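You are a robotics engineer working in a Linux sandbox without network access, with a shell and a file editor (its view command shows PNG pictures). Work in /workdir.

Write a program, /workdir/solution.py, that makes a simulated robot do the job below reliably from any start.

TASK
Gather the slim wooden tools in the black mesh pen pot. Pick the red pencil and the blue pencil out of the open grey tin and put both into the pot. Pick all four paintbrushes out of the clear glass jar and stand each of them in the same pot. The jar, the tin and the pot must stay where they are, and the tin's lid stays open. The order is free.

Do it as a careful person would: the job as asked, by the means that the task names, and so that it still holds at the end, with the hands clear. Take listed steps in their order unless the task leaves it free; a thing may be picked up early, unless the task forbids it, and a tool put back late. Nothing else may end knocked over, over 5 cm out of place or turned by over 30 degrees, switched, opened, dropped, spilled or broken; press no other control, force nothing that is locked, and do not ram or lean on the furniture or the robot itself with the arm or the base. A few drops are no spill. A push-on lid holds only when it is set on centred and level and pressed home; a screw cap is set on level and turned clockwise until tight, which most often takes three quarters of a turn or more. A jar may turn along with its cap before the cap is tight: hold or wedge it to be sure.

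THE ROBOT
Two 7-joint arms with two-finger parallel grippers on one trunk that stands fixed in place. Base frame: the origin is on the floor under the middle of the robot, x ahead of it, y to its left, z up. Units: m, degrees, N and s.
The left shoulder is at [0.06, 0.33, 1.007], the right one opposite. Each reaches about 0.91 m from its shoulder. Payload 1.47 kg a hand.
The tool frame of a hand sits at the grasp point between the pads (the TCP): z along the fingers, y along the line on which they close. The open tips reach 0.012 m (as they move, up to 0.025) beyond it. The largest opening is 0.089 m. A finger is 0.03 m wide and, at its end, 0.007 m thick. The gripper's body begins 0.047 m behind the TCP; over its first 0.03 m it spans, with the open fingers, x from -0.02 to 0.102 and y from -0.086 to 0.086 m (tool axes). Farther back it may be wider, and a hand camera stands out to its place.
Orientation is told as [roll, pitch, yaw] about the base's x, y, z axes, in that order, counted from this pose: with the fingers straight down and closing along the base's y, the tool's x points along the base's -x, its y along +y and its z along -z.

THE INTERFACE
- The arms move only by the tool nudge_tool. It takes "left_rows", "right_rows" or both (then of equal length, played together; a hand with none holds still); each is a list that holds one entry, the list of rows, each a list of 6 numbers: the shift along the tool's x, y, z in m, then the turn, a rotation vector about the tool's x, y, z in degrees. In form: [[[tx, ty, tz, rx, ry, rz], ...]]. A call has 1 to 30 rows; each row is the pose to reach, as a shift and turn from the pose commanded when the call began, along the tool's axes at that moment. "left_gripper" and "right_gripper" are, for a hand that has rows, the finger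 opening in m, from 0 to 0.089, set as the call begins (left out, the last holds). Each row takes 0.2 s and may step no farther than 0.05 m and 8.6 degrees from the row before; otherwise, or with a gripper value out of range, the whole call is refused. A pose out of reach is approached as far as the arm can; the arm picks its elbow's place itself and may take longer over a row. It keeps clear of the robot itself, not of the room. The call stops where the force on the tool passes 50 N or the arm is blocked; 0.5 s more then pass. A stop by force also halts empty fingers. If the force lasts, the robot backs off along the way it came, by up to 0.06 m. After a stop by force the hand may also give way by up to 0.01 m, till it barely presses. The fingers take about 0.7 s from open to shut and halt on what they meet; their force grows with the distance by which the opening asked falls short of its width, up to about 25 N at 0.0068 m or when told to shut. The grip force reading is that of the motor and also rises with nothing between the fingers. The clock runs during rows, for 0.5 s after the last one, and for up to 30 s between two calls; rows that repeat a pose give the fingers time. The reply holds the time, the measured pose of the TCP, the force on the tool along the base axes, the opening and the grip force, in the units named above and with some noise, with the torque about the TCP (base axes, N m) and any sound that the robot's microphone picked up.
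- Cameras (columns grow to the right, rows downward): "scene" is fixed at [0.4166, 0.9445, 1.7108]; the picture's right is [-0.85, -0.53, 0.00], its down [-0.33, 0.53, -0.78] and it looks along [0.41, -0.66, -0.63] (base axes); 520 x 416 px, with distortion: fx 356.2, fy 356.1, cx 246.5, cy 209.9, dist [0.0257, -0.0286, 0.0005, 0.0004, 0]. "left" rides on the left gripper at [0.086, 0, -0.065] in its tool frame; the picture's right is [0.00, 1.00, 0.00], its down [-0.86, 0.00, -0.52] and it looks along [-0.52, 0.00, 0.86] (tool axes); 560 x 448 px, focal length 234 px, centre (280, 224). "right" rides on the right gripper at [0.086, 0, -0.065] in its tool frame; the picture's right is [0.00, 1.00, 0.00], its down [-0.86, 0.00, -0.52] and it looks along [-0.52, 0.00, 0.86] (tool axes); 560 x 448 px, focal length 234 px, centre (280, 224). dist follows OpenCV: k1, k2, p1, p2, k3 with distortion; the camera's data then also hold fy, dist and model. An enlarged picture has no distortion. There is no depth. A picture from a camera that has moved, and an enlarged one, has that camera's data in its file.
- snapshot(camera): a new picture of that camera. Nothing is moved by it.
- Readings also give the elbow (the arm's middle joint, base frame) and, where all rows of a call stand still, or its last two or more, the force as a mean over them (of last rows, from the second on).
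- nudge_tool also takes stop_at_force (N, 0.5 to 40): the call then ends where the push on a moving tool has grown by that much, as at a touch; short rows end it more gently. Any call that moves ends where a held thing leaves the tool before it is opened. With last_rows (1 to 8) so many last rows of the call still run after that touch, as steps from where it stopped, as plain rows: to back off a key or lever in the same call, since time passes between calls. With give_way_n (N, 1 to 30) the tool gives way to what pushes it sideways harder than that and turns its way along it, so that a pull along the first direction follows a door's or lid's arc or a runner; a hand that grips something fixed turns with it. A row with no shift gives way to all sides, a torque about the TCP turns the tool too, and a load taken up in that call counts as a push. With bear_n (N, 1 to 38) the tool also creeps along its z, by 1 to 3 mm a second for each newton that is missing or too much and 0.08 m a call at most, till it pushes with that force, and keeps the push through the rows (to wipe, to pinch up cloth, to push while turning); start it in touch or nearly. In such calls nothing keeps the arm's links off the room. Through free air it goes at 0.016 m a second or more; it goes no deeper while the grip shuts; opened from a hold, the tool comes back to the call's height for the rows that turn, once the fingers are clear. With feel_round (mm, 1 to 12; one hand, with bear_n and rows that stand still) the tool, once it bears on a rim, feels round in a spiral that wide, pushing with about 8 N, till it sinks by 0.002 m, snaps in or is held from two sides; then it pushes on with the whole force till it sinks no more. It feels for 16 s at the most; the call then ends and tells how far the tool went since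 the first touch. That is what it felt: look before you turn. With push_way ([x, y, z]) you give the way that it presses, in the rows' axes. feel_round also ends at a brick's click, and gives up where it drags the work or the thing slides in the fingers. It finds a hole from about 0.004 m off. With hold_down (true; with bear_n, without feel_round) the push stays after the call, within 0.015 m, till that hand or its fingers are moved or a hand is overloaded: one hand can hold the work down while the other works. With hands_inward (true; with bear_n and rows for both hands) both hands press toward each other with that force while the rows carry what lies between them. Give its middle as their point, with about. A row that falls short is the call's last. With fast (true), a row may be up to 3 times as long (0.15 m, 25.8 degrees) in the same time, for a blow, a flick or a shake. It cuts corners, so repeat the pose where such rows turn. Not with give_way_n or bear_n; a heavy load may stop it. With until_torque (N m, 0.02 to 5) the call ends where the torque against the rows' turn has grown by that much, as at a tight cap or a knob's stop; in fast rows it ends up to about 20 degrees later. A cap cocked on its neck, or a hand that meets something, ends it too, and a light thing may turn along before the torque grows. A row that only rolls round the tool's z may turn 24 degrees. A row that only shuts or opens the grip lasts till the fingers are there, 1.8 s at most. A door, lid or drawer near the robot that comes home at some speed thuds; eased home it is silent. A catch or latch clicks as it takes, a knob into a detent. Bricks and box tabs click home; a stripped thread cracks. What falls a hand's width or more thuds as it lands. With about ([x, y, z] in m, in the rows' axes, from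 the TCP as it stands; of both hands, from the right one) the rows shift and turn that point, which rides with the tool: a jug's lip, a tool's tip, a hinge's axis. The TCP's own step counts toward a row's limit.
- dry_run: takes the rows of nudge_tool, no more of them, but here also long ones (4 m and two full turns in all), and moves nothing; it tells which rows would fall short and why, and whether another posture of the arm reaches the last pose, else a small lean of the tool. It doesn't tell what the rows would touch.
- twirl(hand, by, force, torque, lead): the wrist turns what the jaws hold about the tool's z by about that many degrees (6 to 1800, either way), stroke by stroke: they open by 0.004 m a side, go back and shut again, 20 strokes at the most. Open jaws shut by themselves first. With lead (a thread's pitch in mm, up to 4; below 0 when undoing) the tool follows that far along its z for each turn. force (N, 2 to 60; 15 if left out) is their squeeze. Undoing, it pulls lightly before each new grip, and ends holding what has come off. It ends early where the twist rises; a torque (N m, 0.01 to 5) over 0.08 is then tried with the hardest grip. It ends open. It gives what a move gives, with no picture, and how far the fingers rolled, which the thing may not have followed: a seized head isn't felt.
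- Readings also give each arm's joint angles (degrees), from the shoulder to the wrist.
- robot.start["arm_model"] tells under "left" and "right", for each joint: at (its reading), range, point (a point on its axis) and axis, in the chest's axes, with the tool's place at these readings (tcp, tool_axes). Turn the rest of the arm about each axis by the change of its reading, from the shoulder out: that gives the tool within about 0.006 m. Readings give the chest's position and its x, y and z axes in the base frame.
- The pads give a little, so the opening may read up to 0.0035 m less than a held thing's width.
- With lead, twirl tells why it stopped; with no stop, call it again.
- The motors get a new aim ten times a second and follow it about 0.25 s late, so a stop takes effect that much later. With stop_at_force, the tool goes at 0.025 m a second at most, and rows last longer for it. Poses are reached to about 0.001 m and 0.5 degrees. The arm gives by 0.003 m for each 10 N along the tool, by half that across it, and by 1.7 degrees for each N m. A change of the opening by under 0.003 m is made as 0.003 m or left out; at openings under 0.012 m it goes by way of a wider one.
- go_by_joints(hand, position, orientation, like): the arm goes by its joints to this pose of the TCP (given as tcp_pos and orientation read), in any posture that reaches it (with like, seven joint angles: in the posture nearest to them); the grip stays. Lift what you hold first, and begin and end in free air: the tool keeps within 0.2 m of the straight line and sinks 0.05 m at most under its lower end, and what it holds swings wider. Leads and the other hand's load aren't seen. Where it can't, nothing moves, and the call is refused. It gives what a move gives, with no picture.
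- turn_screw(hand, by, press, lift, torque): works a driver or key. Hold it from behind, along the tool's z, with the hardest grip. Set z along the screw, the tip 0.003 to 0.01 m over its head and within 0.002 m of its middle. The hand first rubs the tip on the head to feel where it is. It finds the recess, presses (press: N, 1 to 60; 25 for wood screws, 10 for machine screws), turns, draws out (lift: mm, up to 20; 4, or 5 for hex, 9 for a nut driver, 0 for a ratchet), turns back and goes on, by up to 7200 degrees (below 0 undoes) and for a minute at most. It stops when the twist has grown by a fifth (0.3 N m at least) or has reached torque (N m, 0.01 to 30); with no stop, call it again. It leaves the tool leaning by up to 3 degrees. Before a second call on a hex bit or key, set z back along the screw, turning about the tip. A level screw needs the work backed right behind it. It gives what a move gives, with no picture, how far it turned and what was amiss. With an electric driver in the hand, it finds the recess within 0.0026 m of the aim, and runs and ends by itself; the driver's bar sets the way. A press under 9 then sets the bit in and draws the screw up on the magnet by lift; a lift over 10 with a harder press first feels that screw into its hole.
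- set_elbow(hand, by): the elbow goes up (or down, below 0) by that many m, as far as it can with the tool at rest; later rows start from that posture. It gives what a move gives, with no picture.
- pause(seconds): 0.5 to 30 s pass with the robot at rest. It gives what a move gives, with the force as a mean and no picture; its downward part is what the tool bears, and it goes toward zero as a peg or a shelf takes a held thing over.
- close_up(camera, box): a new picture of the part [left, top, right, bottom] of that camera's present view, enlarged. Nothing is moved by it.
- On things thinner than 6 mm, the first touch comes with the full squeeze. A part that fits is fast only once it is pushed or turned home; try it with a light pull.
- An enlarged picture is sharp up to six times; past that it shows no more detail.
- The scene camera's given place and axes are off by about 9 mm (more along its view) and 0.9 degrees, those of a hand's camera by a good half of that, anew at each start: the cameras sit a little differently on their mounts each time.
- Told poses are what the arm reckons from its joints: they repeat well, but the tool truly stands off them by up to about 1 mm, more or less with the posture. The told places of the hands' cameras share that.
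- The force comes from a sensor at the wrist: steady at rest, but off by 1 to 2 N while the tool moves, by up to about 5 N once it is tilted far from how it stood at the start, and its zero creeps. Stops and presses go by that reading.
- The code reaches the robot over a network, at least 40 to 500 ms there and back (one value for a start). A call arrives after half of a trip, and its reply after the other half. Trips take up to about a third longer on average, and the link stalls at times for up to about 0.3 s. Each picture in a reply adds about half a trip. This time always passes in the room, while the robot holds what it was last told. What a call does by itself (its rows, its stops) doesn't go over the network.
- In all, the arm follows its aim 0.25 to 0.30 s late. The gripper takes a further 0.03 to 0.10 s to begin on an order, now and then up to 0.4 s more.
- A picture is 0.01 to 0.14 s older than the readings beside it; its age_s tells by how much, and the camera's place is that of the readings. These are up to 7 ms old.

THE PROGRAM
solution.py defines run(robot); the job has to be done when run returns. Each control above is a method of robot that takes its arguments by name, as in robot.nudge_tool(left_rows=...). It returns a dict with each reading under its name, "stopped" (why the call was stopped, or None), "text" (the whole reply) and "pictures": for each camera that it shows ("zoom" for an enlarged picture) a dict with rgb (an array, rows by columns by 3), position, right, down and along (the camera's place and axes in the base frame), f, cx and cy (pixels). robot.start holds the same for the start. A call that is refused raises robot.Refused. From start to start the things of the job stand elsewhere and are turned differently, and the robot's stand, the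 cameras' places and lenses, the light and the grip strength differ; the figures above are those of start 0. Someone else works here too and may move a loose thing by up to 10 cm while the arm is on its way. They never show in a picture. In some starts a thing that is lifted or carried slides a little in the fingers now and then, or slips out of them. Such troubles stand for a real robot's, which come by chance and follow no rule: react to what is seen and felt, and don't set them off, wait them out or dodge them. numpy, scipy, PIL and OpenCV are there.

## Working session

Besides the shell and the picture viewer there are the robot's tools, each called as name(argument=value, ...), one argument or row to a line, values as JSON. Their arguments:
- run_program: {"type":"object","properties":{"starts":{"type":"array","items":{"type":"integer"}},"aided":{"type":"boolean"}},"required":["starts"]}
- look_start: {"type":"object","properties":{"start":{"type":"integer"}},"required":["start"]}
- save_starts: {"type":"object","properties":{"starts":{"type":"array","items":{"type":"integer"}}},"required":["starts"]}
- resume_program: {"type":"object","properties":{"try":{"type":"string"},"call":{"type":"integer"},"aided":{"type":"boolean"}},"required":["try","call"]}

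Start 0 reads:
time_s: 0.0
left_tcp_pos: [0.318, 0.0403, 1.1677]
left_orientation: [0.0, 0.0, -0.1]
left_wrist_force: [0.0, 0.0, 0.0]
left_torque: [0.0, 0.0, 0.0]
left_finger_gap: 0.0887
left_gripper_force: 0.1
left_joint angles: [40.4, -14.4, 6.5, 98.7, 1.6, 95.6, -133.3]
left_elbow: [0.0389, 0.3401, 1.304]
right_tcp_pos: [0.3735, -0.2742, 1.1231]
right_orientation: [0.1, 0.0, -0.1]
right_wrist_force: [0.0, 0.0, 0.0]
right_torque: [0.0, 0.0, 0.0]
right_finger_gap: 0.0887
right_gripper_force: 0.1
right_joint angles: [76.3, -45.5, -39.1, 116.9, -27.2, 100.1, -138.4]
right_elbow: [0.049, -0.513, 1.2409]
chest position: [-0.0002, -0.0, 1.007]
chest axes: [[1.0, -0.0002, 0.0], [0.0002, 1.0, 0.0], [0.0, 0.0, 1.0]]
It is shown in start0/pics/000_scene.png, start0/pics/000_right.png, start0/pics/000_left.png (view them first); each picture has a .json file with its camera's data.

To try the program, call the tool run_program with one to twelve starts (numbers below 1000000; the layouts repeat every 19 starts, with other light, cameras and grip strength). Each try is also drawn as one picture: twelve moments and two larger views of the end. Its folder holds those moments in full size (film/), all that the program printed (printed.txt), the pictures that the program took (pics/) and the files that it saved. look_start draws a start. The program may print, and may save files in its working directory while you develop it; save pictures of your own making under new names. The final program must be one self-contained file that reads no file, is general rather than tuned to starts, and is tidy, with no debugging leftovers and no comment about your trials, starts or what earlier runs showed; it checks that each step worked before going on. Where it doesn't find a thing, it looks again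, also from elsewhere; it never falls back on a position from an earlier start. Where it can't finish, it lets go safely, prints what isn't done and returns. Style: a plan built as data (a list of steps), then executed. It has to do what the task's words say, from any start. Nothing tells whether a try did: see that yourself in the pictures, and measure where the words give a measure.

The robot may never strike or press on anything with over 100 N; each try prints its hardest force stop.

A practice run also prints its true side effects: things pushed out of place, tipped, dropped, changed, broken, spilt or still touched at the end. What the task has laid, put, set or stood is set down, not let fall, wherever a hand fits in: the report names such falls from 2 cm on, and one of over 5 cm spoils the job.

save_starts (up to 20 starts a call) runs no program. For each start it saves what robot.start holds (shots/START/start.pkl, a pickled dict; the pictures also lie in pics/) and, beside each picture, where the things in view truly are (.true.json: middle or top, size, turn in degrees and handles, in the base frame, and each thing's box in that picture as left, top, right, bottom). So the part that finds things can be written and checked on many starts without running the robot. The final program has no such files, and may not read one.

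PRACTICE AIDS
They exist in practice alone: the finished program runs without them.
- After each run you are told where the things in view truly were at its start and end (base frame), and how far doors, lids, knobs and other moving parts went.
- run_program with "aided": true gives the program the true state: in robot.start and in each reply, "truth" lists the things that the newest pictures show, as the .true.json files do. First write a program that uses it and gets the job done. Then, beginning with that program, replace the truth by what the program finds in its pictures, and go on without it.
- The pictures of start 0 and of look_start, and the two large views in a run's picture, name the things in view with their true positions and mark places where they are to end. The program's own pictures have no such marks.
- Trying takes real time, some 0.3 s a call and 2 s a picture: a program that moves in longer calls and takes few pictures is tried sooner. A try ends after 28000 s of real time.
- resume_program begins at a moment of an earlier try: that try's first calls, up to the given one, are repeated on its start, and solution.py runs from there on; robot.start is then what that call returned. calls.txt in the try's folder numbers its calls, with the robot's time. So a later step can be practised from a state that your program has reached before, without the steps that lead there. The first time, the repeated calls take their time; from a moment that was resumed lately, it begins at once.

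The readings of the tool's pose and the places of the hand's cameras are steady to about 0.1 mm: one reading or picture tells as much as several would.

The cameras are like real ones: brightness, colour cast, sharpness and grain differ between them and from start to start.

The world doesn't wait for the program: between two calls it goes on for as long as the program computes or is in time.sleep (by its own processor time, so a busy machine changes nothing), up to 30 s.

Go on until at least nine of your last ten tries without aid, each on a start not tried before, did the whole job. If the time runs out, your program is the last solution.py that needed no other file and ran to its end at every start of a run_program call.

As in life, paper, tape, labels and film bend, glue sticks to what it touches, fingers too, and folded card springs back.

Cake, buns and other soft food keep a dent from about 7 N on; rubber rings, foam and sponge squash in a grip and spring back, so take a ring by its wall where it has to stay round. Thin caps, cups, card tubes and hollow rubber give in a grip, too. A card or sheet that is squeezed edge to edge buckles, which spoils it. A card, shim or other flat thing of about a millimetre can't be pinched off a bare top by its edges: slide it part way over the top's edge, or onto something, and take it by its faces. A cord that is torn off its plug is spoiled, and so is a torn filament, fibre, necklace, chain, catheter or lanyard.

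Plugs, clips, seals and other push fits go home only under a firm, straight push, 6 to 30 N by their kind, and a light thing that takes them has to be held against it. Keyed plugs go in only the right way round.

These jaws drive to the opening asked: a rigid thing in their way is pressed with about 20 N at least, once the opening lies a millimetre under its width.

```bash
cd /workdir; ls -laR . | head -50; cat start0/pics/*.json; nproc; free -g; python3 -c "import sys, numpy, scipy, cv2, PIL; print(sys.version, numpy.__version__, scipy.__version__, cv2.__version__, PIL.__version__)"
```

```text
.:
total 16
drwxr-xr-x  4 agent agent 4096 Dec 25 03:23 .
drwxr-xr-x 22 root  root  4096 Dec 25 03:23 ..
drwxr-xr-x  2 agent agent 4096 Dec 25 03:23 pics
drwxr-xr-x  3 agent agent 4096 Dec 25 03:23 start0

./pics:
total 8
drwxr-xr-x 2 agent agent 4096 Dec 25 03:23 .
drwxr-xr-x 4 agent agent 4096 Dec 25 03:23 ..

./start0:
total 12
drwxr-xr-x 3 agent agent 4096 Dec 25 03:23 .
drwxr-xr-x 4 agent agent 4096 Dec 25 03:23 ..
drwxr-xr-x 2 agent agent 4096 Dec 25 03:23 pics

./start0/pics:
total 996
drwxr-xr-x 2 agent agent   4096 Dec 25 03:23 .
drwxr-xr-x 3 agent agent   4096 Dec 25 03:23 ..
-rw-r--r-- 1 agent agent    193 Jan  1  1970 000_left.json
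-rw-r--r-- 1 agent agent 315226 Jan  1  1970 000_left.png
-rw-r--r-- 1 agent agent    196 Jan  1  1970 000_right.json
-rw-r--r-- 1 agent agent 376624 Jan  1  1970 000_right.png
-rw-r--r-- 1 agent agent    276 Jan  1  1970 000_scene.json
-rw-r--r-- 1 agent agent 303246 Jan  1  1970 000_scene.png
{"position": [0.2306, 0.0411, 1.2312], "right": [0.0015, 1.0, -0.0001], "down": [0.856, -0.0012, 0.517], "along": [0.517, -0.0009, -0.856], "f": 233.5, "cx": 280.0, "cy": 224.0, "age_s": 0.036}{"position": [0.2873, -0.2743, 1.1879], "right": [0.0023, 1.0, 0.0017], "down": [0.8557, -0.0028, 0.5175], "along": [0.5175, 0.0002, -0.8557], "f": 233.5, "cx": 280.0, "cy": 224.0, "age_s": 0.034}{"position": [0.4166, 0.9445, 1.7108], "right": [-0.8497, -0.5273, 0.0], "down": [-0.3303, 0.5323, -0.7795], "along": [0.411, -0.6623, -0.6265], "f": 356.2, "cx": 246.5, "cy": 209.9, "fy": 356.1, "dist": [0.0257, -0.0286, 0.0005, 0.0004, 0], "model": "radial", "age_s": 0.035}2
               total        used        free      shared  buff/cache   available
Mem:               3           0           3           0           0           3
Swap:              0           0           0
3.13.15 (main, Aug  5 2026, 12:25:43) [GCC 15.3.0] 2.3.5 1.16.1 4.12.0 12.3.0
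```

View /workdir/start0/pics/000_scene.png

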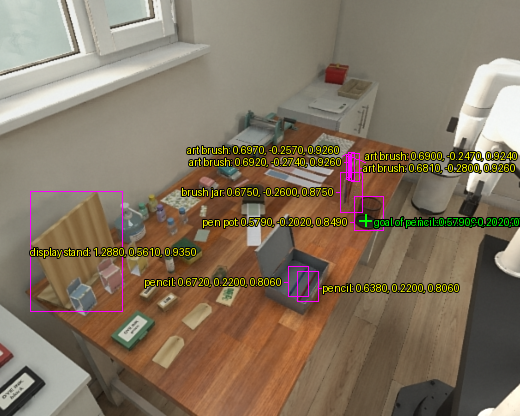

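View /workdir/start0/pics/000_right.png

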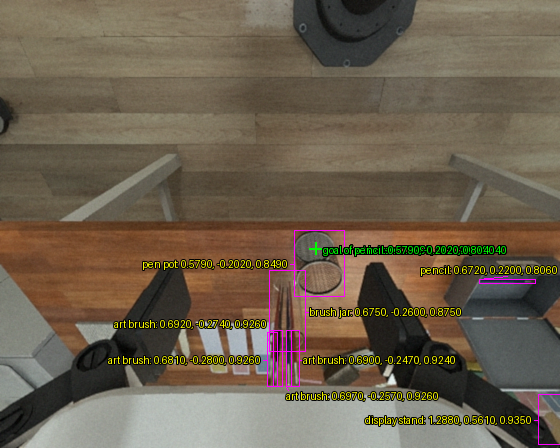

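View /workdir/start0/pics/000_left.png

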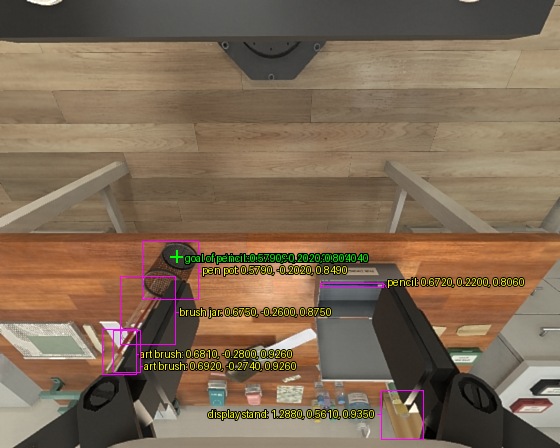

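save_starts(
  starts=[0,1,2,3,4,5,6,7,8,9,10,11,12,13,14,15,16,17,18],
)

```text
shots/0: start.pkl, pics/000_scene.true.json, pics/000_right.true.json, pics/000_left.true.json
shots/1: start.pkl, pics/000_scene.true.json, pics/000_right.true.json, pics/000_left.true.json
shots/2: start.pkl, pics/000_scene.true.json, pics/000_right.true.json, pics/000_left.true.json
shots/3: start.pkl, pics/000_scene.true.json, pics/000_right.true.json, pics/000_left.true.json
shots/4: start.pkl, pics/000_scene.true.json, pics/000_right.true.json, pics/000_left.true.json
shots/5: start.pkl, pics/000_scene.true.json, pics/000_right.true.json, pics/000_left.true.json
shots/6: start.pkl, pics/000_scene.true.json, pics/000_right.true.json, pics/000_left.true.json
shots/7: start.pkl, pics/000_scene.true.json, pics/000_right.true.json, pics/000_left.true.json
shots/8: start.pkl, pics/000_scene.true.json, pics/000_right.true.json, pics/000_left.true.json
shots/9: start.pkl, pics/000_scene.true.json, pics/000_right.true.json, pics/000_left.true.json
shots/10: start.pkl, pics/000_scene.true.json, pics/000_right.true.json, pics/000_left.true.json
shots/11: start.pkl, pics/000_scene.true.json, pics/000_right.true.json, pics/000_left.true.json
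shots/12: start.pkl, pics/000_scene.true.json, pics/000_right.true.json, pics/000_left.true.json
shots/13: start.pkl, pics/000_scene.true.json, pics/000_right.true.json, pics/000_left.true.json
shots/14: start.pkl, pics/000_scene.true.json, pics/000_right.true.json, pics/000_left.true.json
shots/15: start.pkl, pics/000_scene.true.json, pics/000_right.true.json, pics/000_left.true.json
shots/16: start.pkl, pics/000_scene.true.json, pics/000_right.true.json, pics/000_left.true.json
shots/17: start.pkl, pics/000_scene.true.json, pics/000_right.true.json, pics/000_left.true.json
shots/18: start.pkl, pics/000_scene.true.json, pics/000_right.true.json, pics/000_left.true.json
```

```bash
cd /workdir; ls -R shots/0; cat shots/0/pics/000_scene.true.json; echo; python3 -c "
import pickle
d=pickle.load(open('shots/0/start.pkl','rb'))
for k,v in d.items():
    if k=='pictures':
        for c,p in v.items(): print(c,{a:(b if a!='rgb' else b.shape) for a,b in p.items()})
    else: print(k,':',v)
"
```

```text
shots/0:
pics
start.pkl

shots/0/pics:
000_left.json
000_left.png
000_left.true.json
000_right.json
000_right.png
000_right.true.json
000_scene.json
000_scene.png
000_scene.true.json
{"time_s": 0.0, "things": [{"name": "art brush", "centre": [0.681, -0.28, 0.926], "size": [0.225, 0.009, 0.01], "yaw": -72.0, "tilt": 84, "foot_top_z": [0.814, 1.039], "box": [351, 153, 359, 181]}, {"name": "pen pot", "top": [0.579, -0.202, 0.804], "size": [0.055, 0.055], "yaw": 10.0}, {"name": "display stand", "centre": [1.288, 0.561, 0.935], "size": [0.25, 0.125, 0.27], "yaw": 101.0, "tilt": 0, "foot_top_z": [0.8, 1.07], "box": [30, 191, 122, 311]}, {"name": "art brush", "centre": [0.692, -0.274, 0.926], "size": [0.225, 0.009, 0.01], "yaw": -40.0, "tilt": 87, "foot_top_z": [0.814, 1.039], "box":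 [348, 152, 354, 180]}, {"name": "art brush", "centre": [0.697, -0.257, 0.926], "size": [0.225, 0.009, 0.01], "yaw": 7.0, "tilt": 90, "foot_top_z": [0.814, 1.039], "box": [346, 154, 350, 177]}, {"name": "art brush", "centre": [0.69, -0.247, 0.924], "size": [0.225, 0.009, 0.01], "yaw": 4.0, "tilt": 95, "foot_top_z": [0.813, 1.036], "box": [346, 156, 349, 179]}, {"name": "pencil", "centre": [0.672, 0.22, 0.806], "size": [0.172, 0.008, 0.008], "yaw": -90.0, "tilt": 0, "foot_top_z": [0.802, 0.81], "box": [288, 266, 308, 296]}, {"name": "pencil", "centre": [0.638, 0.22, 0.806], "size": [0.172, 0.008, 0.008], "yaw": -90.0, "tilt": 0, "foot_top_z": [0.802, 0.81], "box": [297, 271, 318, 301]}, {"name": "pen pot", "centre": [0.579, -0.202, 0.849], "size": [0.08, 0.08, 0.098], "yaw": 10.0, "tilt": 0, "foot_top_z": [0.8, 0.898], "box": [354, 196, 383, 230]}, {"name": "brush jar", "centre": [0.675, -0.26, 0.875], "size": [0.064, 0.062, 0.15], "yaw": -90.0, "tilt": 0, "foot_top_z": [0.8, 0.95], "box": [340, 172, 362, 212]}]}
stopped : None
text : time_s: 0.0
left_tcp_pos: [0.318, 0.0403, 1.1677]
left_orientation: [0.0, 0.0, -0.1]
left_wrist_force: [0.0, 0.0, 0.0]
left_torque: [0.0, 0.0, 0.0]
left_finger_gap: 0.0887
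left_gripper_force: 0.1
left_joint angles: [40.4, -14.4, 6.5, 98.7, 1.6, 95.6, -133.3]
left_elbow: [0.0389, 0.3401, 1.304]
right_tcp_pos: [0.3735, -0.2742, 1.1231]
right_orientation: [0.1, 0.0, -0.1]
right_wrist_force: [0.0, 0.0, 0.0]
right_torque: [0.0, 0.0, 0.0]
right_finger_gap: 0.0887
right_gripper_force: 0.1
right_joint angles: [76.3, -45.5, -39.1, 116.9, -27.2, 100.1, -138.4]
right_elbow: [0.049, -0.513, 1.2409]
chest position: [-0.0002, -0.0, 1.007]
chest axes: [[1.0, -0.0002, 0.0], [0.0002, 1.0, 0.0], [0.0, 0.0, 1.0]]
time_s : 0.0
left_tcp_pos : [0.318, 0.0403, 1.1677]
left_orientation : [0.0, 0.0, -0.1]
left_wrist_force : [0.0, 0.0, 0.0]
left_torque : [0.0, 0.0, 0.0]
left_finger_gap : 0.0887
left_gripper_force : 0.1
left_joint angles : [40.4, -14.4, 6.5, 98.7, 1.6, 95.6, -133.3]
left_elbow : [0.0389, 0.3401, 1.304]
right_tcp_pos : [0.3735, -0.2742, 1.1231]
right_orientation : [0.1, 0.0, -0.1]
right_wrist_force : [0.0, 0.0, 0.0]
right_torque : [0.0, 0.0, 0.0]
right_finger_gap : 0.0887
right_gripper_force : 0.1
right_joint angles : [76.3, -45.5, -39.1, 116.9, -27.2, 100.1, -138.4]
right_elbow : [0.049, -0.513, 1.2409]
chest position : [-0.0002, -0.0, 1.007]
chest axes : [[1.0, -0.0002, 0.0], [0.0002, 1.0, 0.0], [0.0, 0.0, 1.0]]
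scene {'position': array([0.4166, 0.9445, 1.7108]), 'right': array([-0.8497, -0.5273,  0.    ]), 'down': array([-0.3303,  0.5323, -0.7795]), 'along': array([ 0.411 , -0.6623, -0.6265]), 'f': 356.2, 'cx': 246.5, 'cy': 209.9, 'fy': 356.1, 'dist': array([ 0.0257, -0.0286,  0.0005,  0.0004,  0.    ]), 'model': 'radial', 'age_s': 0.035, 'rgb': (416, 520, 3)}
right {'position': array([ 0.2873, -0.2743,  1.1879]), 'right': array([0.0023, 1.    , 0.0017]), 'down': array([ 0.8557, -0.0028,  0.5175]), 'along': array([ 5.175e-01,  2.000e-04, -8.557e-01]), 'f': 233.5, 'cx': 280.0, 'cy': 224.0, 'age_s': 0.034, 'rgb': (448, 560, 3)}
left {'position': array([0.2306, 0.0411, 1.2312]), 'right': array([ 1.5e-03,  1.0e+00, -1.0e-04]), 'down': array([ 0.856 , -0.0012,  0.517 ]), 'along': array([ 0.517 , -0.0009, -0.856 ]), 'f': 233.5, 'cx': 280.0, 'cy': 224.0, 'age_s': 0.036, 'rgb': (448, 560, 3)}
arm_model : {'left': {'at': [40.35, -14.42, 6.47, 98.71, 1.63, 95.61, -133.28], 'range': [[-175.0, 175.0], [-116.0, 118.0], [-175.0, 175.0], [-3.0, 181.0], [-175.0, 175.0], [-95.0, 178.0], [-175.0, 175.0]], 'point': [[0.06, 0.33, 0.0], [0.06, 0.33, 0.0], [0.0044, 0.3772, 0.2838], [0.0391, 0.34, 0.2968], [0.2658, 0.0957, 0.4073], [0.2658, 0.0957, 0.4073], [0.3178, 0.0403, 0.3104]], 'axis': [[0.0, 0.0, -1.0], [0.6475, 0.7621, 0.0], [0.1897, -0.1612, -0.9685], [0.7265, 0.6866, 0.028], [-0.6816, 0.7252, -0.0978], [0.7287, 0.6849, -0.0002], [0.0001, 0.0002, 1.0]], 'slides': [False, False, False, False, False, False, False], 'tcp': [0.3178, 0.0402, 0.1606], 'tool_axes': [[-1.0, 0.0009, 0.0001], [0.0009, 1.0, -0.0002], [-0.0001, -0.0002, -1.0]]}, 'right': {'at': [76.32, -45.49, -39.11, 116.86, -27.16, 100.12, -138.45], 'range': [[-175.0, 175.0], [-116.0, 118.0], [-175.0, 175.0], [-3.0, 181.0], [-175.0, 175.0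], [-95.0, 178.0], [-175.0, 175.0]], 'point': [[0.06, -0.33, 0.0], [0.06, -0.33, 0.0], [0.0106, -0.533, 0.2054], [0.0495, -0.5131, 0.2344], [0.3165, -0.3246, 0.3629], [0.3165, -0.3246, 0.3629], [0.3735, -0.2742, 0.266]], 'axis': [[0.0, 0.0, 1.0], [-0.9716, 0.2366, 0.0], [-0.1687, -0.6929, 0.701], [-0.6493, 0.6132, 0.4499], [0.7378, 0.6514, 0.1769], [-0.662, 0.7495, 0.0007], [0.0005, 0.0014, -1.0]], 'slides': [False, False, False, False, False, False, False], 'tcp': [0.3736, -0.274, 0.1162], 'tool_axes': [[-1.0, 0.0018, -0.0005], [0.0018, 1.0, 0.0014], [0.0005, 0.0014, -1.0]]}}
```

```bash
cd /workdir; python3 -c "
import pickle, json
import numpy as np
from PIL import Image
for s in range(19):
    d=pickle.load(open(f'shots/{s}/start.pkl','rb'))
    th={}
    for c in ['scene','left','right']:
        for t in json.load(open(f'shots/{s}/pics/000_{c}.true.json'))['things']:
            th[(t['name'],tuple(t.get('centre',t.get('top'))))]=t
    print('==',s,d['left_tcp_pos'],d['left_orientation'],d['right_tcp_pos'],d['right_orientation'],d['chest position'],d['pictures']['scene']['position'],d['pictures']['scene']['along'],d['pictures']['scene']['f'],d['pictures']['left']['f'],d['pictures']['scene']['rgb'].shape, d['pictures']['left']['rgb'].shape)
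    for k in sorted(th):
        t=th[k]
        print('   ',t['name'],t.get('centre',t.get('top')),t['size'],t['yaw'],t.get('tilt'),t.get('foot_top_z'))
"
```

```text
== 0 [0.318, 0.0403, 1.1677] [0.0, 0.0, -0.1] [0.3735, -0.2742, 1.1231] [0.1, 0.0, -0.1] [-0.0002, -0.0, 1.007] [0.4166 0.9445 1.7108] [ 0.411  -0.6623 -0.6265] 356.2 233.5 (416, 520, 3) (448, 560, 3)
    art brush [0.681, -0.28, 0.926] [0.225, 0.009, 0.01] -72.0 84 [0.814, 1.039]
    art brush [0.69, -0.247, 0.924] [0.225, 0.009, 0.01] 4.0 95 [0.813, 1.036]
    art brush [0.692, -0.274, 0.926] [0.225, 0.009, 0.01] -40.0 87 [0.814, 1.039]
    art brush [0.697, -0.257, 0.926] [0.225, 0.009, 0.01] 7.0 90 [0.814, 1.039]
    brush jar [0.675, -0.26, 0.875] [0.064, 0.062, 0.15] -90.0 0 [0.8, 0.95]
    display stand [1.288, 0.561, 0.935] [0.25, 0.125, 0.27] 101.0 0 [0.8, 1.07]
    pen pot [0.579, -0.202, 0.804] [0.055, 0.055] 10.0 None None
    pen pot [0.579, -0.202, 0.849] [0.08, 0.08, 0.098] 10.0 0 [0.8, 0.898]
    pencil [0.638, 0.22, 0.806] [0.172, 0.008, 0.008] -90.0 0 [0.802, 0.81]
    pencil [0.672, 0.22, 0.806] [0.172, 0.008, 0.008] -90.0 0 [0.802, 0.81]
== 1 [0.364, 0.1428, 1.2157] [0.0, 0.0, 0.0] [0.369, -0.1328, 1.1801] [0.0, -0.1, -0.1] [0.0001, 0.0001, 1.0072] [0.3271 0.9471 1.6905] [ 0.4702 -0.6152 -0.6328] 361.0 233.5 (416, 520, 3) (448, 560, 3)
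    art brush [0.631, -0.23, 0.926] [0.225, 0.009, 0.01] -72.0 84 [0.814, 1.039]
    art brush [0.64, -0.197, 0.924] [0.225, 0.009, 0.01] 4.0 95 [0.813, 1.036]
    art brush [0.642, -0.224, 0.926] [0.225, 0.009, 0.01] -40.0 87 [0.814, 1.039]
    art brush [0.647, -0.207, 0.926] [0.225, 0.009, 0.01] 7.0 90 [0.814, 1.039]
    brush jar [0.625, -0.21, 0.875] [0.064, 0.062, 0.15] -90.0 0 [0.8, 0.95]
    display stand [1.253, 0.605, 0.935] [0.25, 0.125, 0.27] -90.0 0 [0.8, 1.07]
    pen pot [0.556, 0.093, 0.804] [0.055, 0.055] -180.0 None None
    pen pot [0.556, 0.093, 0.849] [0.08, 0.08, 0.098] -180.0 0 [0.8, 0.898]
    pencil [0.588, 0.27, 0.806] [0.172, 0.008, 0.008] -90.0 0 [0.802, 0.81]
    pencil [0.622, 0.27, 0.806] [0.172, 0.008, 0.008] -90.0 0 [0.802, 0.81]
== 2 [0.3702, 0.1273, 1.2121] [0.0, -0.1, 0.0] [0.352, -0.1721, 1.1899] [0.0, 0.0, 0.0] [0.0001, 0.0001, 1.0071] [0.611  0.9312 1.9411] [ 0.2353 -0.5533 -0.799 ] 395.1 233.5 (416, 520, 3) (448, 560, 3)
    art brush [0.631, -0.18, 0.926] [0.225, 0.009, 0.01] -72.0 84 [0.814, 1.039]
    art brush [0.64, -0.147, 0.924] [0.225, 0.009, 0.01] 4.0 95 [0.813, 1.036]
    art brush [0.642, -0.174, 0.926] [0.225, 0.009, 0.01] -40.0 87 [0.814, 1.039]
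    art brush [0.647, -0.157, 0.926] [0.225, 0.009, 0.01] 7.0 90 [0.814, 1.039]
    brush jar [0.625, -0.16, 0.875] [0.064, 0.062, 0.15] -90.0 0 [0.8, 0.95]
    display stand [1.242, 0.699, 0.935] [0.25, 0.125, 0.27] 88.0 0 [0.8, 1.07]
    pen pot [0.664, 0.021, 0.804] [0.055, 0.055] 79.0 None None
    pencil [0.588, 0.32, 0.806] [0.172, 0.008, 0.008] -90.0 0 [0.802, 0.81]
    pencil [0.622, 0.32, 0.806] [0.172, 0.008, 0.008] -90.0 0 [0.802, 0.81]
== 3 [0.3694, 0.1292, 1.1135] [0.0, 0.0, -0.1] [0.3452, -0.6113, 1.1521] [0.0, 0.0, 0.0] [0.0, 0.0001, 1.0069] [ 1.2068 -0.9406  1.7393] [-0.4227  0.723  -0.5464] 333.4 233.5 (416, 520, 3) (448, 560, 3)
    art brush [0.681, -0.23, 0.926] [0.225, 0.009, 0.01] -72.0 84 [0.814, 1.039]
    art brush [0.69, -0.197, 0.924] [0.225, 0.009, 0.01] 4.0 95 [0.813, 1.036]
    art brush [0.692, -0.224, 0.926] [0.225, 0.009, 0.01] -40.0 87 [0.814, 1.039]
    art brush [0.697, -0.207, 0.926] [0.225, 0.009, 0.01] 7.0 90 [0.814, 1.039]
    cash tin [0.672, 0.27, 0.829] [0.19, 0.134, 0.058] -90.0 0 [0.8, 0.857]
    display stand [1.303, 0.605, 0.935] [0.25, 0.125, 0.27] -90.0 0 [0.8, 1.07]
    pen pot [0.647, 0.079, 0.849] [0.08, 0.08, 0.098] 141.0 0 [0.8, 0.898]
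    pencil [0.638, 0.27, 0.806] [0.172, 0.008, 0.008] -90.0 0 [0.802, 0.81]
    pencil [0.672, 0.27, 0.806] [0.172, 0.008, 0.008] -90.0 0 [0.802, 0.81]
== 4 [0.3802, 0.0947, 1.2037] [0.0, 0.1, 0.0] [0.3288, -0.627, 1.1151] [0.0, 0.0, 0.0] [-0.0001, 0.0, 1.0071] [ 1.011  -0.9535  1.7228] [-0.3377  0.7445 -0.5759] 353.7 233.5 (416, 520, 3) (448, 560, 3)
    art brush [0.581, -0.23, 0.926] [0.225, 0.009, 0.01] -72.0 84 [0.814, 1.039]
    art brush [0.59, -0.197, 0.924] [0.225, 0.009, 0.01] 4.0 95 [0.813, 1.036]
    art brush [0.592, -0.224, 0.926] [0.225, 0.009, 0.01] -40.0 87 [0.814, 1.039]
    art brush [0.597, -0.207, 0.926] [0.225, 0.009, 0.01] 7.0 90 [0.814, 1.039]Traceback (most recent call last):
  File "<string>", line 14, in <module>
    print('   ',t['name'],t.get('centre',t.get('top')),t['size'],t['yaw'],t.get('tilt'),t.get('foot_top_z'))
                                                       ~^^^^^^^^
KeyError: 'size'
```

```bash
cd /workdir; mkdir -p dev; python3 -c "
import pickle, json
import numpy as np
from PIL import Image
ims=[pickle.load(open(f'shots/{s}/start.pkl','rb'))['pictures']['scene']['rgb'] for s in range(19)]
for k in range(2):
    W=Image.new('RGB',(520*3,416*3+ (416 if k==1 else 0)))
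    for i,im in enumerate(ims[k*9:k*9+9+k]):
        W.paste(Image.fromarray(im),(i%3*520,i//3*416))
    W.save(f'dev/scenes{k}.png')
"
```

```text
(no output)
```

```bash
cd /workdir; python3 -c "
import pickle, json
import numpy as np
from PIL import Image
for s in range(19):
    d=pickle.load(open(f'shots/{s}/start.pkl','rb'))
    th={}
    for c in ['scene','left','right']:
        for t in json.load(open(f'shots/{s}/pics/000_{c}.true.json'))['things']:
            th[(t['name'],tuple(t.get('centre',t.get('top',()))))]=t
    print('==',s,d['left_tcp_pos'],d['right_tcp_pos'],d['chest position'],d['pictures']['scene']['position'],d['pictures']['scene']['f'])
    nb=0
    for k in sorted(th):
        t=th[k]
        if t['name']=='art brush':
            nb+=1
            if nb>1: continue
        if t['name']=='display stand': continue
        if 'size' not in t: print('   ',t); continue
        print('   ',t['name'],t.get('centre',t.get('top')),t['size'],t['yaw'],t.get('tilt'),t.get('foot_top_z'))
"
```

```text
== 0 [0.318, 0.0403, 1.1677] [0.3735, -0.2742, 1.1231] [-0.0002, -0.0, 1.007] [0.4166 0.9445 1.7108] 356.2
    art brush [0.681, -0.28, 0.926] [0.225, 0.009, 0.01] -72.0 84 [0.814, 1.039]
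    brush jar [0.675, -0.26, 0.875] [0.064, 0.062, 0.15] -90.0 0 [0.8, 0.95]
    pen pot [0.579, -0.202, 0.804] [0.055, 0.055] 10.0 None None
    pen pot [0.579, -0.202, 0.849] [0.08, 0.08, 0.098] 10.0 0 [0.8, 0.898]
    pencil [0.638, 0.22, 0.806] [0.172, 0.008, 0.008] -90.0 0 [0.802, 0.81]
    pencil [0.672, 0.22, 0.806] [0.172, 0.008, 0.008] -90.0 0 [0.802, 0.81]
== 1 [0.364, 0.1428, 1.2157] [0.369, -0.1328, 1.1801] [0.0001, 0.0001, 1.0072] [0.3271 0.9471 1.6905] 361.0
    art brush [0.631, -0.23, 0.926] [0.225, 0.009, 0.01] -72.0 84 [0.814, 1.039]
    brush jar [0.625, -0.21, 0.875] [0.064, 0.062, 0.15] -90.0 0 [0.8, 0.95]
    pen pot [0.556, 0.093, 0.804] [0.055, 0.055] -180.0 None None
    pen pot [0.556, 0.093, 0.849] [0.08, 0.08, 0.098] -180.0 0 [0.8, 0.898]
    pencil [0.588, 0.27, 0.806] [0.172, 0.008, 0.008] -90.0 0 [0.802, 0.81]
    pencil [0.622, 0.27, 0.806] [0.172, 0.008, 0.008] -90.0 0 [0.802, 0.81]
== 2 [0.3702, 0.1273, 1.2121] [0.352, -0.1721, 1.1899] [0.0001, 0.0001, 1.0071] [0.611  0.9312 1.9411] 395.1
    art brush [0.631, -0.18, 0.926] [0.225, 0.009, 0.01] -72.0 84 [0.814, 1.039]
    brush jar [0.625, -0.16, 0.875] [0.064, 0.062, 0.15] -90.0 0 [0.8, 0.95]
    pen pot [0.664, 0.021, 0.804] [0.055, 0.055] 79.0 None None
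    pencil [0.588, 0.32, 0.806] [0.172, 0.008, 0.008] -90.0 0 [0.802, 0.81]
    pencil [0.622, 0.32, 0.806] [0.172, 0.008, 0.008] -90.0 0 [0.802, 0.81]
== 3 [0.3694, 0.1292, 1.1135] [0.3452, -0.6113, 1.1521] [0.0, 0.0001, 1.0069] [ 1.2068 -0.9406  1.7393] 333.4
    art brush [0.681, -0.23, 0.926] [0.225, 0.009, 0.01] -72.0 84 [0.814, 1.039]
    cash tin [0.672, 0.27, 0.829] [0.19, 0.134, 0.058] -90.0 0 [0.8, 0.857]
    pen pot [0.647, 0.079, 0.849] [0.08, 0.08, 0.098] 141.0 0 [0.8, 0.898]
    pencil [0.638, 0.27, 0.806] [0.172, 0.008, 0.008] -90.0 0 [0.802, 0.81]
    pencil [0.672, 0.27, 0.806] [0.172, 0.008, 0.008] -90.0 0 [0.802, 0.81]
== 4 [0.3802, 0.0947, 1.2037] [0.3288, -0.627, 1.1151] [-0.0001, 0.0, 1.0071] [ 1.011  -0.9535  1.7228] 353.7
    art brush [0.581, -0.23, 0.926] [0.225, 0.009, 0.01] -72.0 84 [0.814, 1.039]
    {'name': 'cash tin lid', 'centre': [0.656, 0.27, 0.924], 'handles': [[0.666, 0.27, 0.985]], 'moves': 'turns', 'axis': [0.0, 1.0, 0.0], 'pivot': [0.637, 0.27, 0.854], 'now': 105.0, 'shut_open': [0.0, 105.0]}
    pen pot [0.614, -0.044, 0.804] [0.055, 0.055] -52.0 None None
    pencil [0.538, 0.27, 0.806] [0.172, 0.008, 0.008] -90.0 0 [0.802, 0.81]
    pencil [0.572, 0.27, 0.806] [0.172, 0.008, 0.008] -90.0 0 [0.802, 0.81]
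== 5 [0.3681, 0.1351, 1.1316] [0.3266, -0.215, 1.1389] [0.0001, -0.0002, 1.0069] [ 0.9159 -0.6727  1.6402] 361.0
    art brush [0.631, -0.23, 0.926] [0.225, 0.009, 0.01] -72.0 84 [0.814, 1.039]
    brush jar [0.625, -0.21, 0.875] [0.064, 0.062, 0.15] -90.0 0 [0.8, 0.95]
    cash tin [0.622, 0.27, 0.829] [0.19, 0.134, 0.058] -90.0 0 [0.8, 0.857]
    {'name': 'cash tin lid', 'centre': [0.706, 0.27, 0.924], 'handles': [[0.716, 0.27, 0.985]], 'moves': 'turns', 'axis': [0.0, 1.0, 0.0], 'pivot': [0.687, 0.27, 0.854], 'now': 105.0, 'shut_open': [0.0, 105.0], 'box': [451, 310, 560, 383]}
    pen pot [0.634, -0.064, 0.804] [0.055, 0.055] 83.0 None None
    pen pot [0.634, -0.064, 0.849] [0.08, 0.08, 0.098] 83.0 0 [0.8, 0.898]
    pencil [0.588, 0.27, 0.806] [0.172, 0.008, 0.008] -90.0 0 [0.802, 0.81]
    pencil [0.622, 0.27, 0.806] [0.172, 0.008, 0.008] -90.0 0 [0.802, 0.81]
== 6 [0.385, 0.0715, 1.1565] [0.3078, -0.6449, 1.1459] [0.0, -0.0002, 1.0071] [0.4722 0.9558 1.7848] 389.5
    art brush [0.581, -0.28, 0.926] [0.225, 0.009, 0.01] -72.0 84 [0.814, 1.039]
    cash tin [0.572, 0.22, 0.829] [0.19, 0.134, 0.058] -90.0 0 [0.8, 0.857]
    {'name': 'cash tin lid', 'centre': [0.656, 0.22, 0.924], 'handles': [[0.666, 0.22, 0.985]], 'moves': 'turns', 'axis': [0.0, 1.0, 0.0], 'pivot': [0.637, 0.22, 0.854], 'now': 105.0, 'shut_open': [0.0, 105.0]}
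    pen pot [0.546, -0.049, 0.804] [0.055, 0.055] -58.0 None None
    pen pot [0.546, -0.049, 0.849] [0.08, 0.08, 0.098] -58.0 0 [0.8, 0.898]
    pencil [0.538, 0.22, 0.806] [0.172, 0.008, 0.008] -90.0 0 [0.802, 0.81]
    pencil [0.572, 0.22, 0.806] [0.172, 0.008, 0.008] -90.0 0 [0.802, 0.81]
== 7 [0.3763, 0.1084, 1.1869] [0.3559, -0.163, 1.167] [0.0, 0.0001, 1.0069] [ 0.7313 -0.6394  1.6677] 393.0
    art brush [0.581, -0.23, 0.926] [0.225, 0.009, 0.01] -72.0 84 [0.814, 1.039]
    brush jar [0.575, -0.21, 0.875] [0.064, 0.062, 0.15] -90.0 0 [0.8, 0.95]
    cash tin [0.572, 0.27, 0.829] [0.19, 0.134, 0.058] -90.0 0 [0.8, 0.857]
    {'name': 'cash tin lid', 'centre': [0.656, 0.27, 0.924], 'handles': [[0.666, 0.27, 0.985]], 'moves': 'turns', 'axis': [0.0, 1.0, 0.0], 'pivot': [0.637, 0.27, 0.854], 'now': 105.0, 'shut_open': [0.0, 105.0], 'box': [429, 277, 560, 345]}
    pen pot [0.631, -0.065, 0.804] [0.055, 0.055] -50.0 None None
    pen pot [0.631, -0.065, 0.849] [0.08, 0.08, 0.098] -50.0 0 [0.8, 0.898]
    pencil [0.538, 0.27, 0.806] [0.172, 0.008, 0.008] -90.0 0 [0.802, 0.81]
    pencil [0.572, 0.27, 0.806] [0.172, 0.008, 0.008] -90.0 0 [0.802, 0.81]
== 8 [0.3639, 0.145, 1.2078] [0.3408, -0.1936, 1.2012] [-0.0, 0.0, 1.0071] [ 0.5042 -0.4798  1.7977] 412.3
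    art brush [0.581, -0.23, 0.926] [0.225, 0.009, 0.01] -72.0 84 [0.814, 1.039]
    brush jar [0.575, -0.21, 0.875] [0.064, 0.062, 0.15] -90.0 0 [0.8, 0.95]
    {'name': 'cash tin lid', 'centre': [0.656, 0.27, 0.924], 'handles': [[0.666, 0.27, 0.985]], 'moves': 'turns', 'axis': [0.0, 1.0, 0.0], 'pivot': [0.637, 0.27, 0.854], 'now': 105.0, 'shut_open': [0.0, 105.0], 'box': [436, 273, 560, 336]}
    pen pot [0.699, 0.101, 0.804] [0.055, 0.055] -95.0 None None
    pencil [0.538, 0.27, 0.806] [0.172, 0.008, 0.008] -90.0 0 [0.802, 0.81]
    pencil [0.572, 0.27, 0.806] [0.172, 0.008, 0.008] -90.0 0 [0.802, 0.81]
== 9 [0.3787, 0.0999, 1.211] [0.318, -0.2283, 1.1569] [0.0001, -0.0001, 1.0072] [0.2881 0.858  1.8296] 353.4
    art brush [0.681, -0.23, 0.926] [0.225, 0.009, 0.01] -72.0 84 [0.814, 1.039]
    pen pot [0.575, -0.178, 0.804] [0.055, 0.055] -169.0 None None
    pen pot [0.575, -0.178, 0.849] [0.08, 0.08, 0.098] -169.0 0 [0.8, 0.898]
    pencil [0.638, 0.27, 0.806] [0.172, 0.008, 0.008] -90.0 0 [0.802, 0.81]
    pencil [0.672, 0.27, 0.806] [0.172, 0.008, 0.008] -90.0 0 [0.802, 0.81]
== 10 [0.4169, 0.2017, 1.1328] [0.35, -0.6051, 1.1645] [0.0, 0.0001, 1.0071] [ 1.0012 -0.9751  2.2496] 486.3
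    art brush [0.631, -0.23, 0.926] [0.225, 0.009, 0.01] -72.0 84 [0.814, 1.039]
    cash tin [0.622, 0.27, 0.829] [0.19, 0.134, 0.058] -90.0 0 [0.8, 0.857]
    {'name': 'cash tin lid', 'centre': [0.706, 0.27, 0.924], 'handles': [[0.716, 0.27, 0.985]], 'moves': 'turns', 'axis': [0.0, 1.0, 0.0], 'pivot': [0.687, 0.27, 0.854], 'now': 105.0, 'shut_open': [0.0, 105.0]}
    pen pot [0.747, 0.133, 0.804] [0.055, 0.055] 175.0 None None
    pen pot [0.747, 0.133, 0.849] [0.08, 0.08, 0.098] 175.0 0 [0.8, 0.898]
    pencil [0.588, 0.27, 0.806] [0.172, 0.008, 0.008] -90.0 0 [0.802, 0.81]
    pencil [0.622, 0.27, 0.806] [0.172, 0.008, 0.008] -90.0 0 [0.802, 0.81]
== 11 [0.3681, 0.132, 1.1667] [0.3387, -0.6176, 1.1221] [-0.0001, 0.0001, 1.007] [0.3275 1.0325 1.6644] 371.3
    art brush [0.581, -0.23, 0.926] [0.225, 0.009, 0.01] -72.0 84 [0.814, 1.039]
    cash tin [0.572, 0.27, 0.829] [0.19, 0.134, 0.058] -90.0 0 [0.8, 0.857]
    {'name': 'cash tin lid', 'centre': [0.656, 0.27, 0.924], 'handles': [[0.666, 0.27, 0.985]], 'moves': 'turns', 'axis': [0.0, 1.0, 0.0], 'pivot': [0.637, 0.27, 0.854], 'now': 105.0, 'shut_open': [0.0, 105.0]}
    pen pot [0.547, 0.039, 0.804] [0.055, 0.055] -68.0 None None
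    pen pot [0.547, 0.039, 0.849] [0.08, 0.08, 0.098] -68.0 0 [0.8, 0.898]
    pencil [0.538, 0.27, 0.806] [0.172, 0.008, 0.008] -90.0 0 [0.802, 0.81]
    pencil [0.572, 0.27, 0.806] [0.172, 0.008, 0.008] -90.0 0 [0.802, 0.81]
== 12 [0.3747, 0.1148, 1.1938] [0.3411, -0.1937, 1.1973] [0.0, 0.0002, 1.0073] [ 1.0613 -0.6582  1.6227] 347.5
    art brush [0.631, -0.23, 0.926] [0.225, 0.009, 0.01] -72.0 84 [0.814, 1.039]
    brush jar [0.625, -0.21, 0.875] [0.064, 0.062, 0.15] -90.0 0 [0.8, 0.95]
    pen pot [0.696, -0.087, 0.804] [0.055, 0.055] 100.0 None None
    pencil [0.588, 0.27, 0.806] [0.172, 0.008, 0.008] -90.0 0 [0.802, 0.81]
    pencil [0.622, 0.27, 0.806] [0.172, 0.008, 0.008] -90.0 0 [0.802, 0.81]
== 13 [0.3852, 0.0734, 1.1754] [0.321, -0.2241, 1.1662] [-0.0001, 0.0, 1.007] [ 0.7176 -0.5372  1.8143] 390.7
    art brush [0.631, -0.28, 0.926] [0.225, 0.009, 0.01] -72.0 84 [0.814, 1.039]
    brush jar [0.625, -0.26, 0.875] [0.064, 0.062, 0.15] -90.0 0 [0.8, 0.95]
    {'name': 'cash tin lid', 'centre': [0.706, 0.22, 0.924], 'handles': [[0.716, 0.22, 0.985]], 'moves': 'turns', 'axis': [0.0, 1.0, 0.0], 'pivot': [0.687, 0.22, 0.854], 'now': 105.0, 'shut_open': [0.0, 105.0], 'box': [427, 301, 560, 368]}
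    pen pot [0.547, -0.095, 0.804] [0.055, 0.055] -77.0 None None
    pen pot [0.547, -0.095, 0.849] [0.08, 0.08, 0.098] -77.0 0 [0.8, 0.898]
    pencil [0.588, 0.22, 0.806] [0.172, 0.008, 0.008] -90.0 0 [0.802, 0.81]
    pencil [0.622, 0.22, 0.806] [0.172, 0.008, 0.008] -90.0 0 [0.802, 0.81]
== 14 [0.3538, 0.1683, 1.1663] [0.3645, -0.59, 1.2044] [-0.0001, 0.0001, 1.0069] [ 1.1169 -1.0014  1.6774] 341.5
    art brush [0.681, -0.18, 0.926] [0.225, 0.009, 0.01] -72.0 84 [0.814, 1.039]
    pen pot [0.741, 0.126, 0.804] [0.055, 0.055] 138.0 None None
    pencil [0.672, 0.32, 0.806] [0.172, 0.008, 0.008] -90.0 0 [0.802, 0.81]
== 15 [0.3733, 0.1191, 1.2168] [0.3474, -0.6086, 1.1742] [0.0001, -0.0, 1.0069] [0.6117 1.0719 2.2655] 580.2
    art brush [0.631, -0.23, 0.926] [0.225, 0.009, 0.01] -72.0 84 [0.814, 1.039]
    pencil [0.588, 0.27, 0.806] [0.172, 0.008, 0.008] -90.0 0 [0.802, 0.81]
    pencil [0.622, 0.27, 0.806] [0.172, 0.008, 0.008] -90.0 0 [0.802, 0.81]
== 16 [0.3508, 0.1735, 1.211] [0.3458, -0.1849, 1.1745] [0.0003, 0.0001, 1.0071] [ 1.1198 -0.4609  1.7115] 348.8
    art brush [0.581, -0.18, 0.926] [0.225, 0.009, 0.01] -72.0 84 [0.814, 1.039]
    brush jar [0.575, -0.16, 0.875] [0.064, 0.062, 0.15] -90.0 0 [0.8, 0.95]
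    {'name': 'cash tin lid', 'centre': [0.656, 0.32, 0.924], 'handles': [[0.666, 0.32, 0.985]], 'moves': 'turns', 'axis': [0.0, 1.0, 0.0], 'pivot': [0.637, 0.32, 0.854], 'now': 105.0, 'shut_open': [0.0, 105.0], 'box': [455, 277, 560, 341]}
    pen pot [0.524, -0.017, 0.804] [0.055, 0.055] -73.0 None None
    pen pot [0.524, -0.017, 0.849] [0.08, 0.08, 0.098] -73.0 0 [0.8, 0.898]
    pencil [0.538, 0.32, 0.806] [0.172, 0.008, 0.008] -90.0 0 [0.802, 0.81]
    pencil [0.572, 0.32, 0.806] [0.172, 0.008, 0.008] -90.0 0 [0.802, 0.81]
== 17 [0.3731, 0.1187, 1.1098] [0.3624, -0.1478, 1.1782] [0.0001, -0.0, 1.0071] [ 1.1154 -0.412   1.8136] 345.0
    art brush [0.581, -0.23, 0.926] [0.225, 0.009, 0.01] -72.0 84 [0.814, 1.039]
    brush jar [0.575, -0.21, 0.875] [0.064, 0.062, 0.15] -90.0 0 [0.8, 0.95]
    cash tin [0.572, 0.27, 0.829] [0.19, 0.134, 0.058] -90.0 0 [0.8, 0.857]
    {'name': 'cash tin lid', 'centre': [0.656, 0.27, 0.924], 'handles': [[0.666, 0.27, 0.985]], 'moves': 'turns', 'axis': [0.0, 1.0, 0.0], 'pivot': [0.637, 0.27, 0.854], 'now': 105.0, 'shut_open': [0.0, 105.0], 'box': [425, 271, 560, 339]}
    pen pot [0.612, -0.044, 0.804] [0.055, 0.055] -100.0 None None
    pen pot [0.612, -0.044, 0.849] [0.08, 0.08, 0.098] -100.0 0 [0.8, 0.898]
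    pencil [0.538, 0.27, 0.806] [0.172, 0.008, 0.008] -90.0 0 [0.802, 0.81]
    pencil [0.572, 0.27, 0.806] [0.172, 0.008, 0.008] -90.0 0 [0.802, 0.81]
== 18 [0.3636, 0.1459, 1.1126] [0.3641, -0.1438, 1.1932] [0.0, -0.0, 1.007] [ 1.1947 -0.5462  1.6572] 348.1
    art brush [0.631, -0.23, 0.926] [0.225, 0.009, 0.01] -72.0 84 [0.814, 1.039]
    brush jar [0.625, -0.21, 0.875] [0.064, 0.062, 0.15] -90.0 0 [0.8, 0.95]
    cash tin [0.622, 0.27, 0.829] [0.19, 0.134, 0.058] -90.0 0 [0.8, 0.857]
    {'name': 'cash tin lid', 'centre': [0.706, 0.27, 0.924], 'handles': [[0.716, 0.27, 0.985]], 'moves': 'turns', 'axis': [0.0, 1.0, 0.0], 'pivot': [0.687, 0.27, 0.854], 'now': 105.0, 'shut_open': [0.0, 105.0], 'box': [424, 279, 544, 341]}
    pen pot [0.671, 0.062, 0.804] [0.055, 0.055] 151.0 None None
    pen pot [0.671, 0.062, 0.849] [0.08, 0.08, 0.098] 151.0 0 [0.8, 0.898]
    pencil [0.588, 0.27, 0.806] [0.172, 0.008, 0.008] -90.0 0 [0.802, 0.81]
    pencil [0.622, 0.27, 0.806] [0.172, 0.008, 0.008] -90.0 0 [0.802, 0.81]
```

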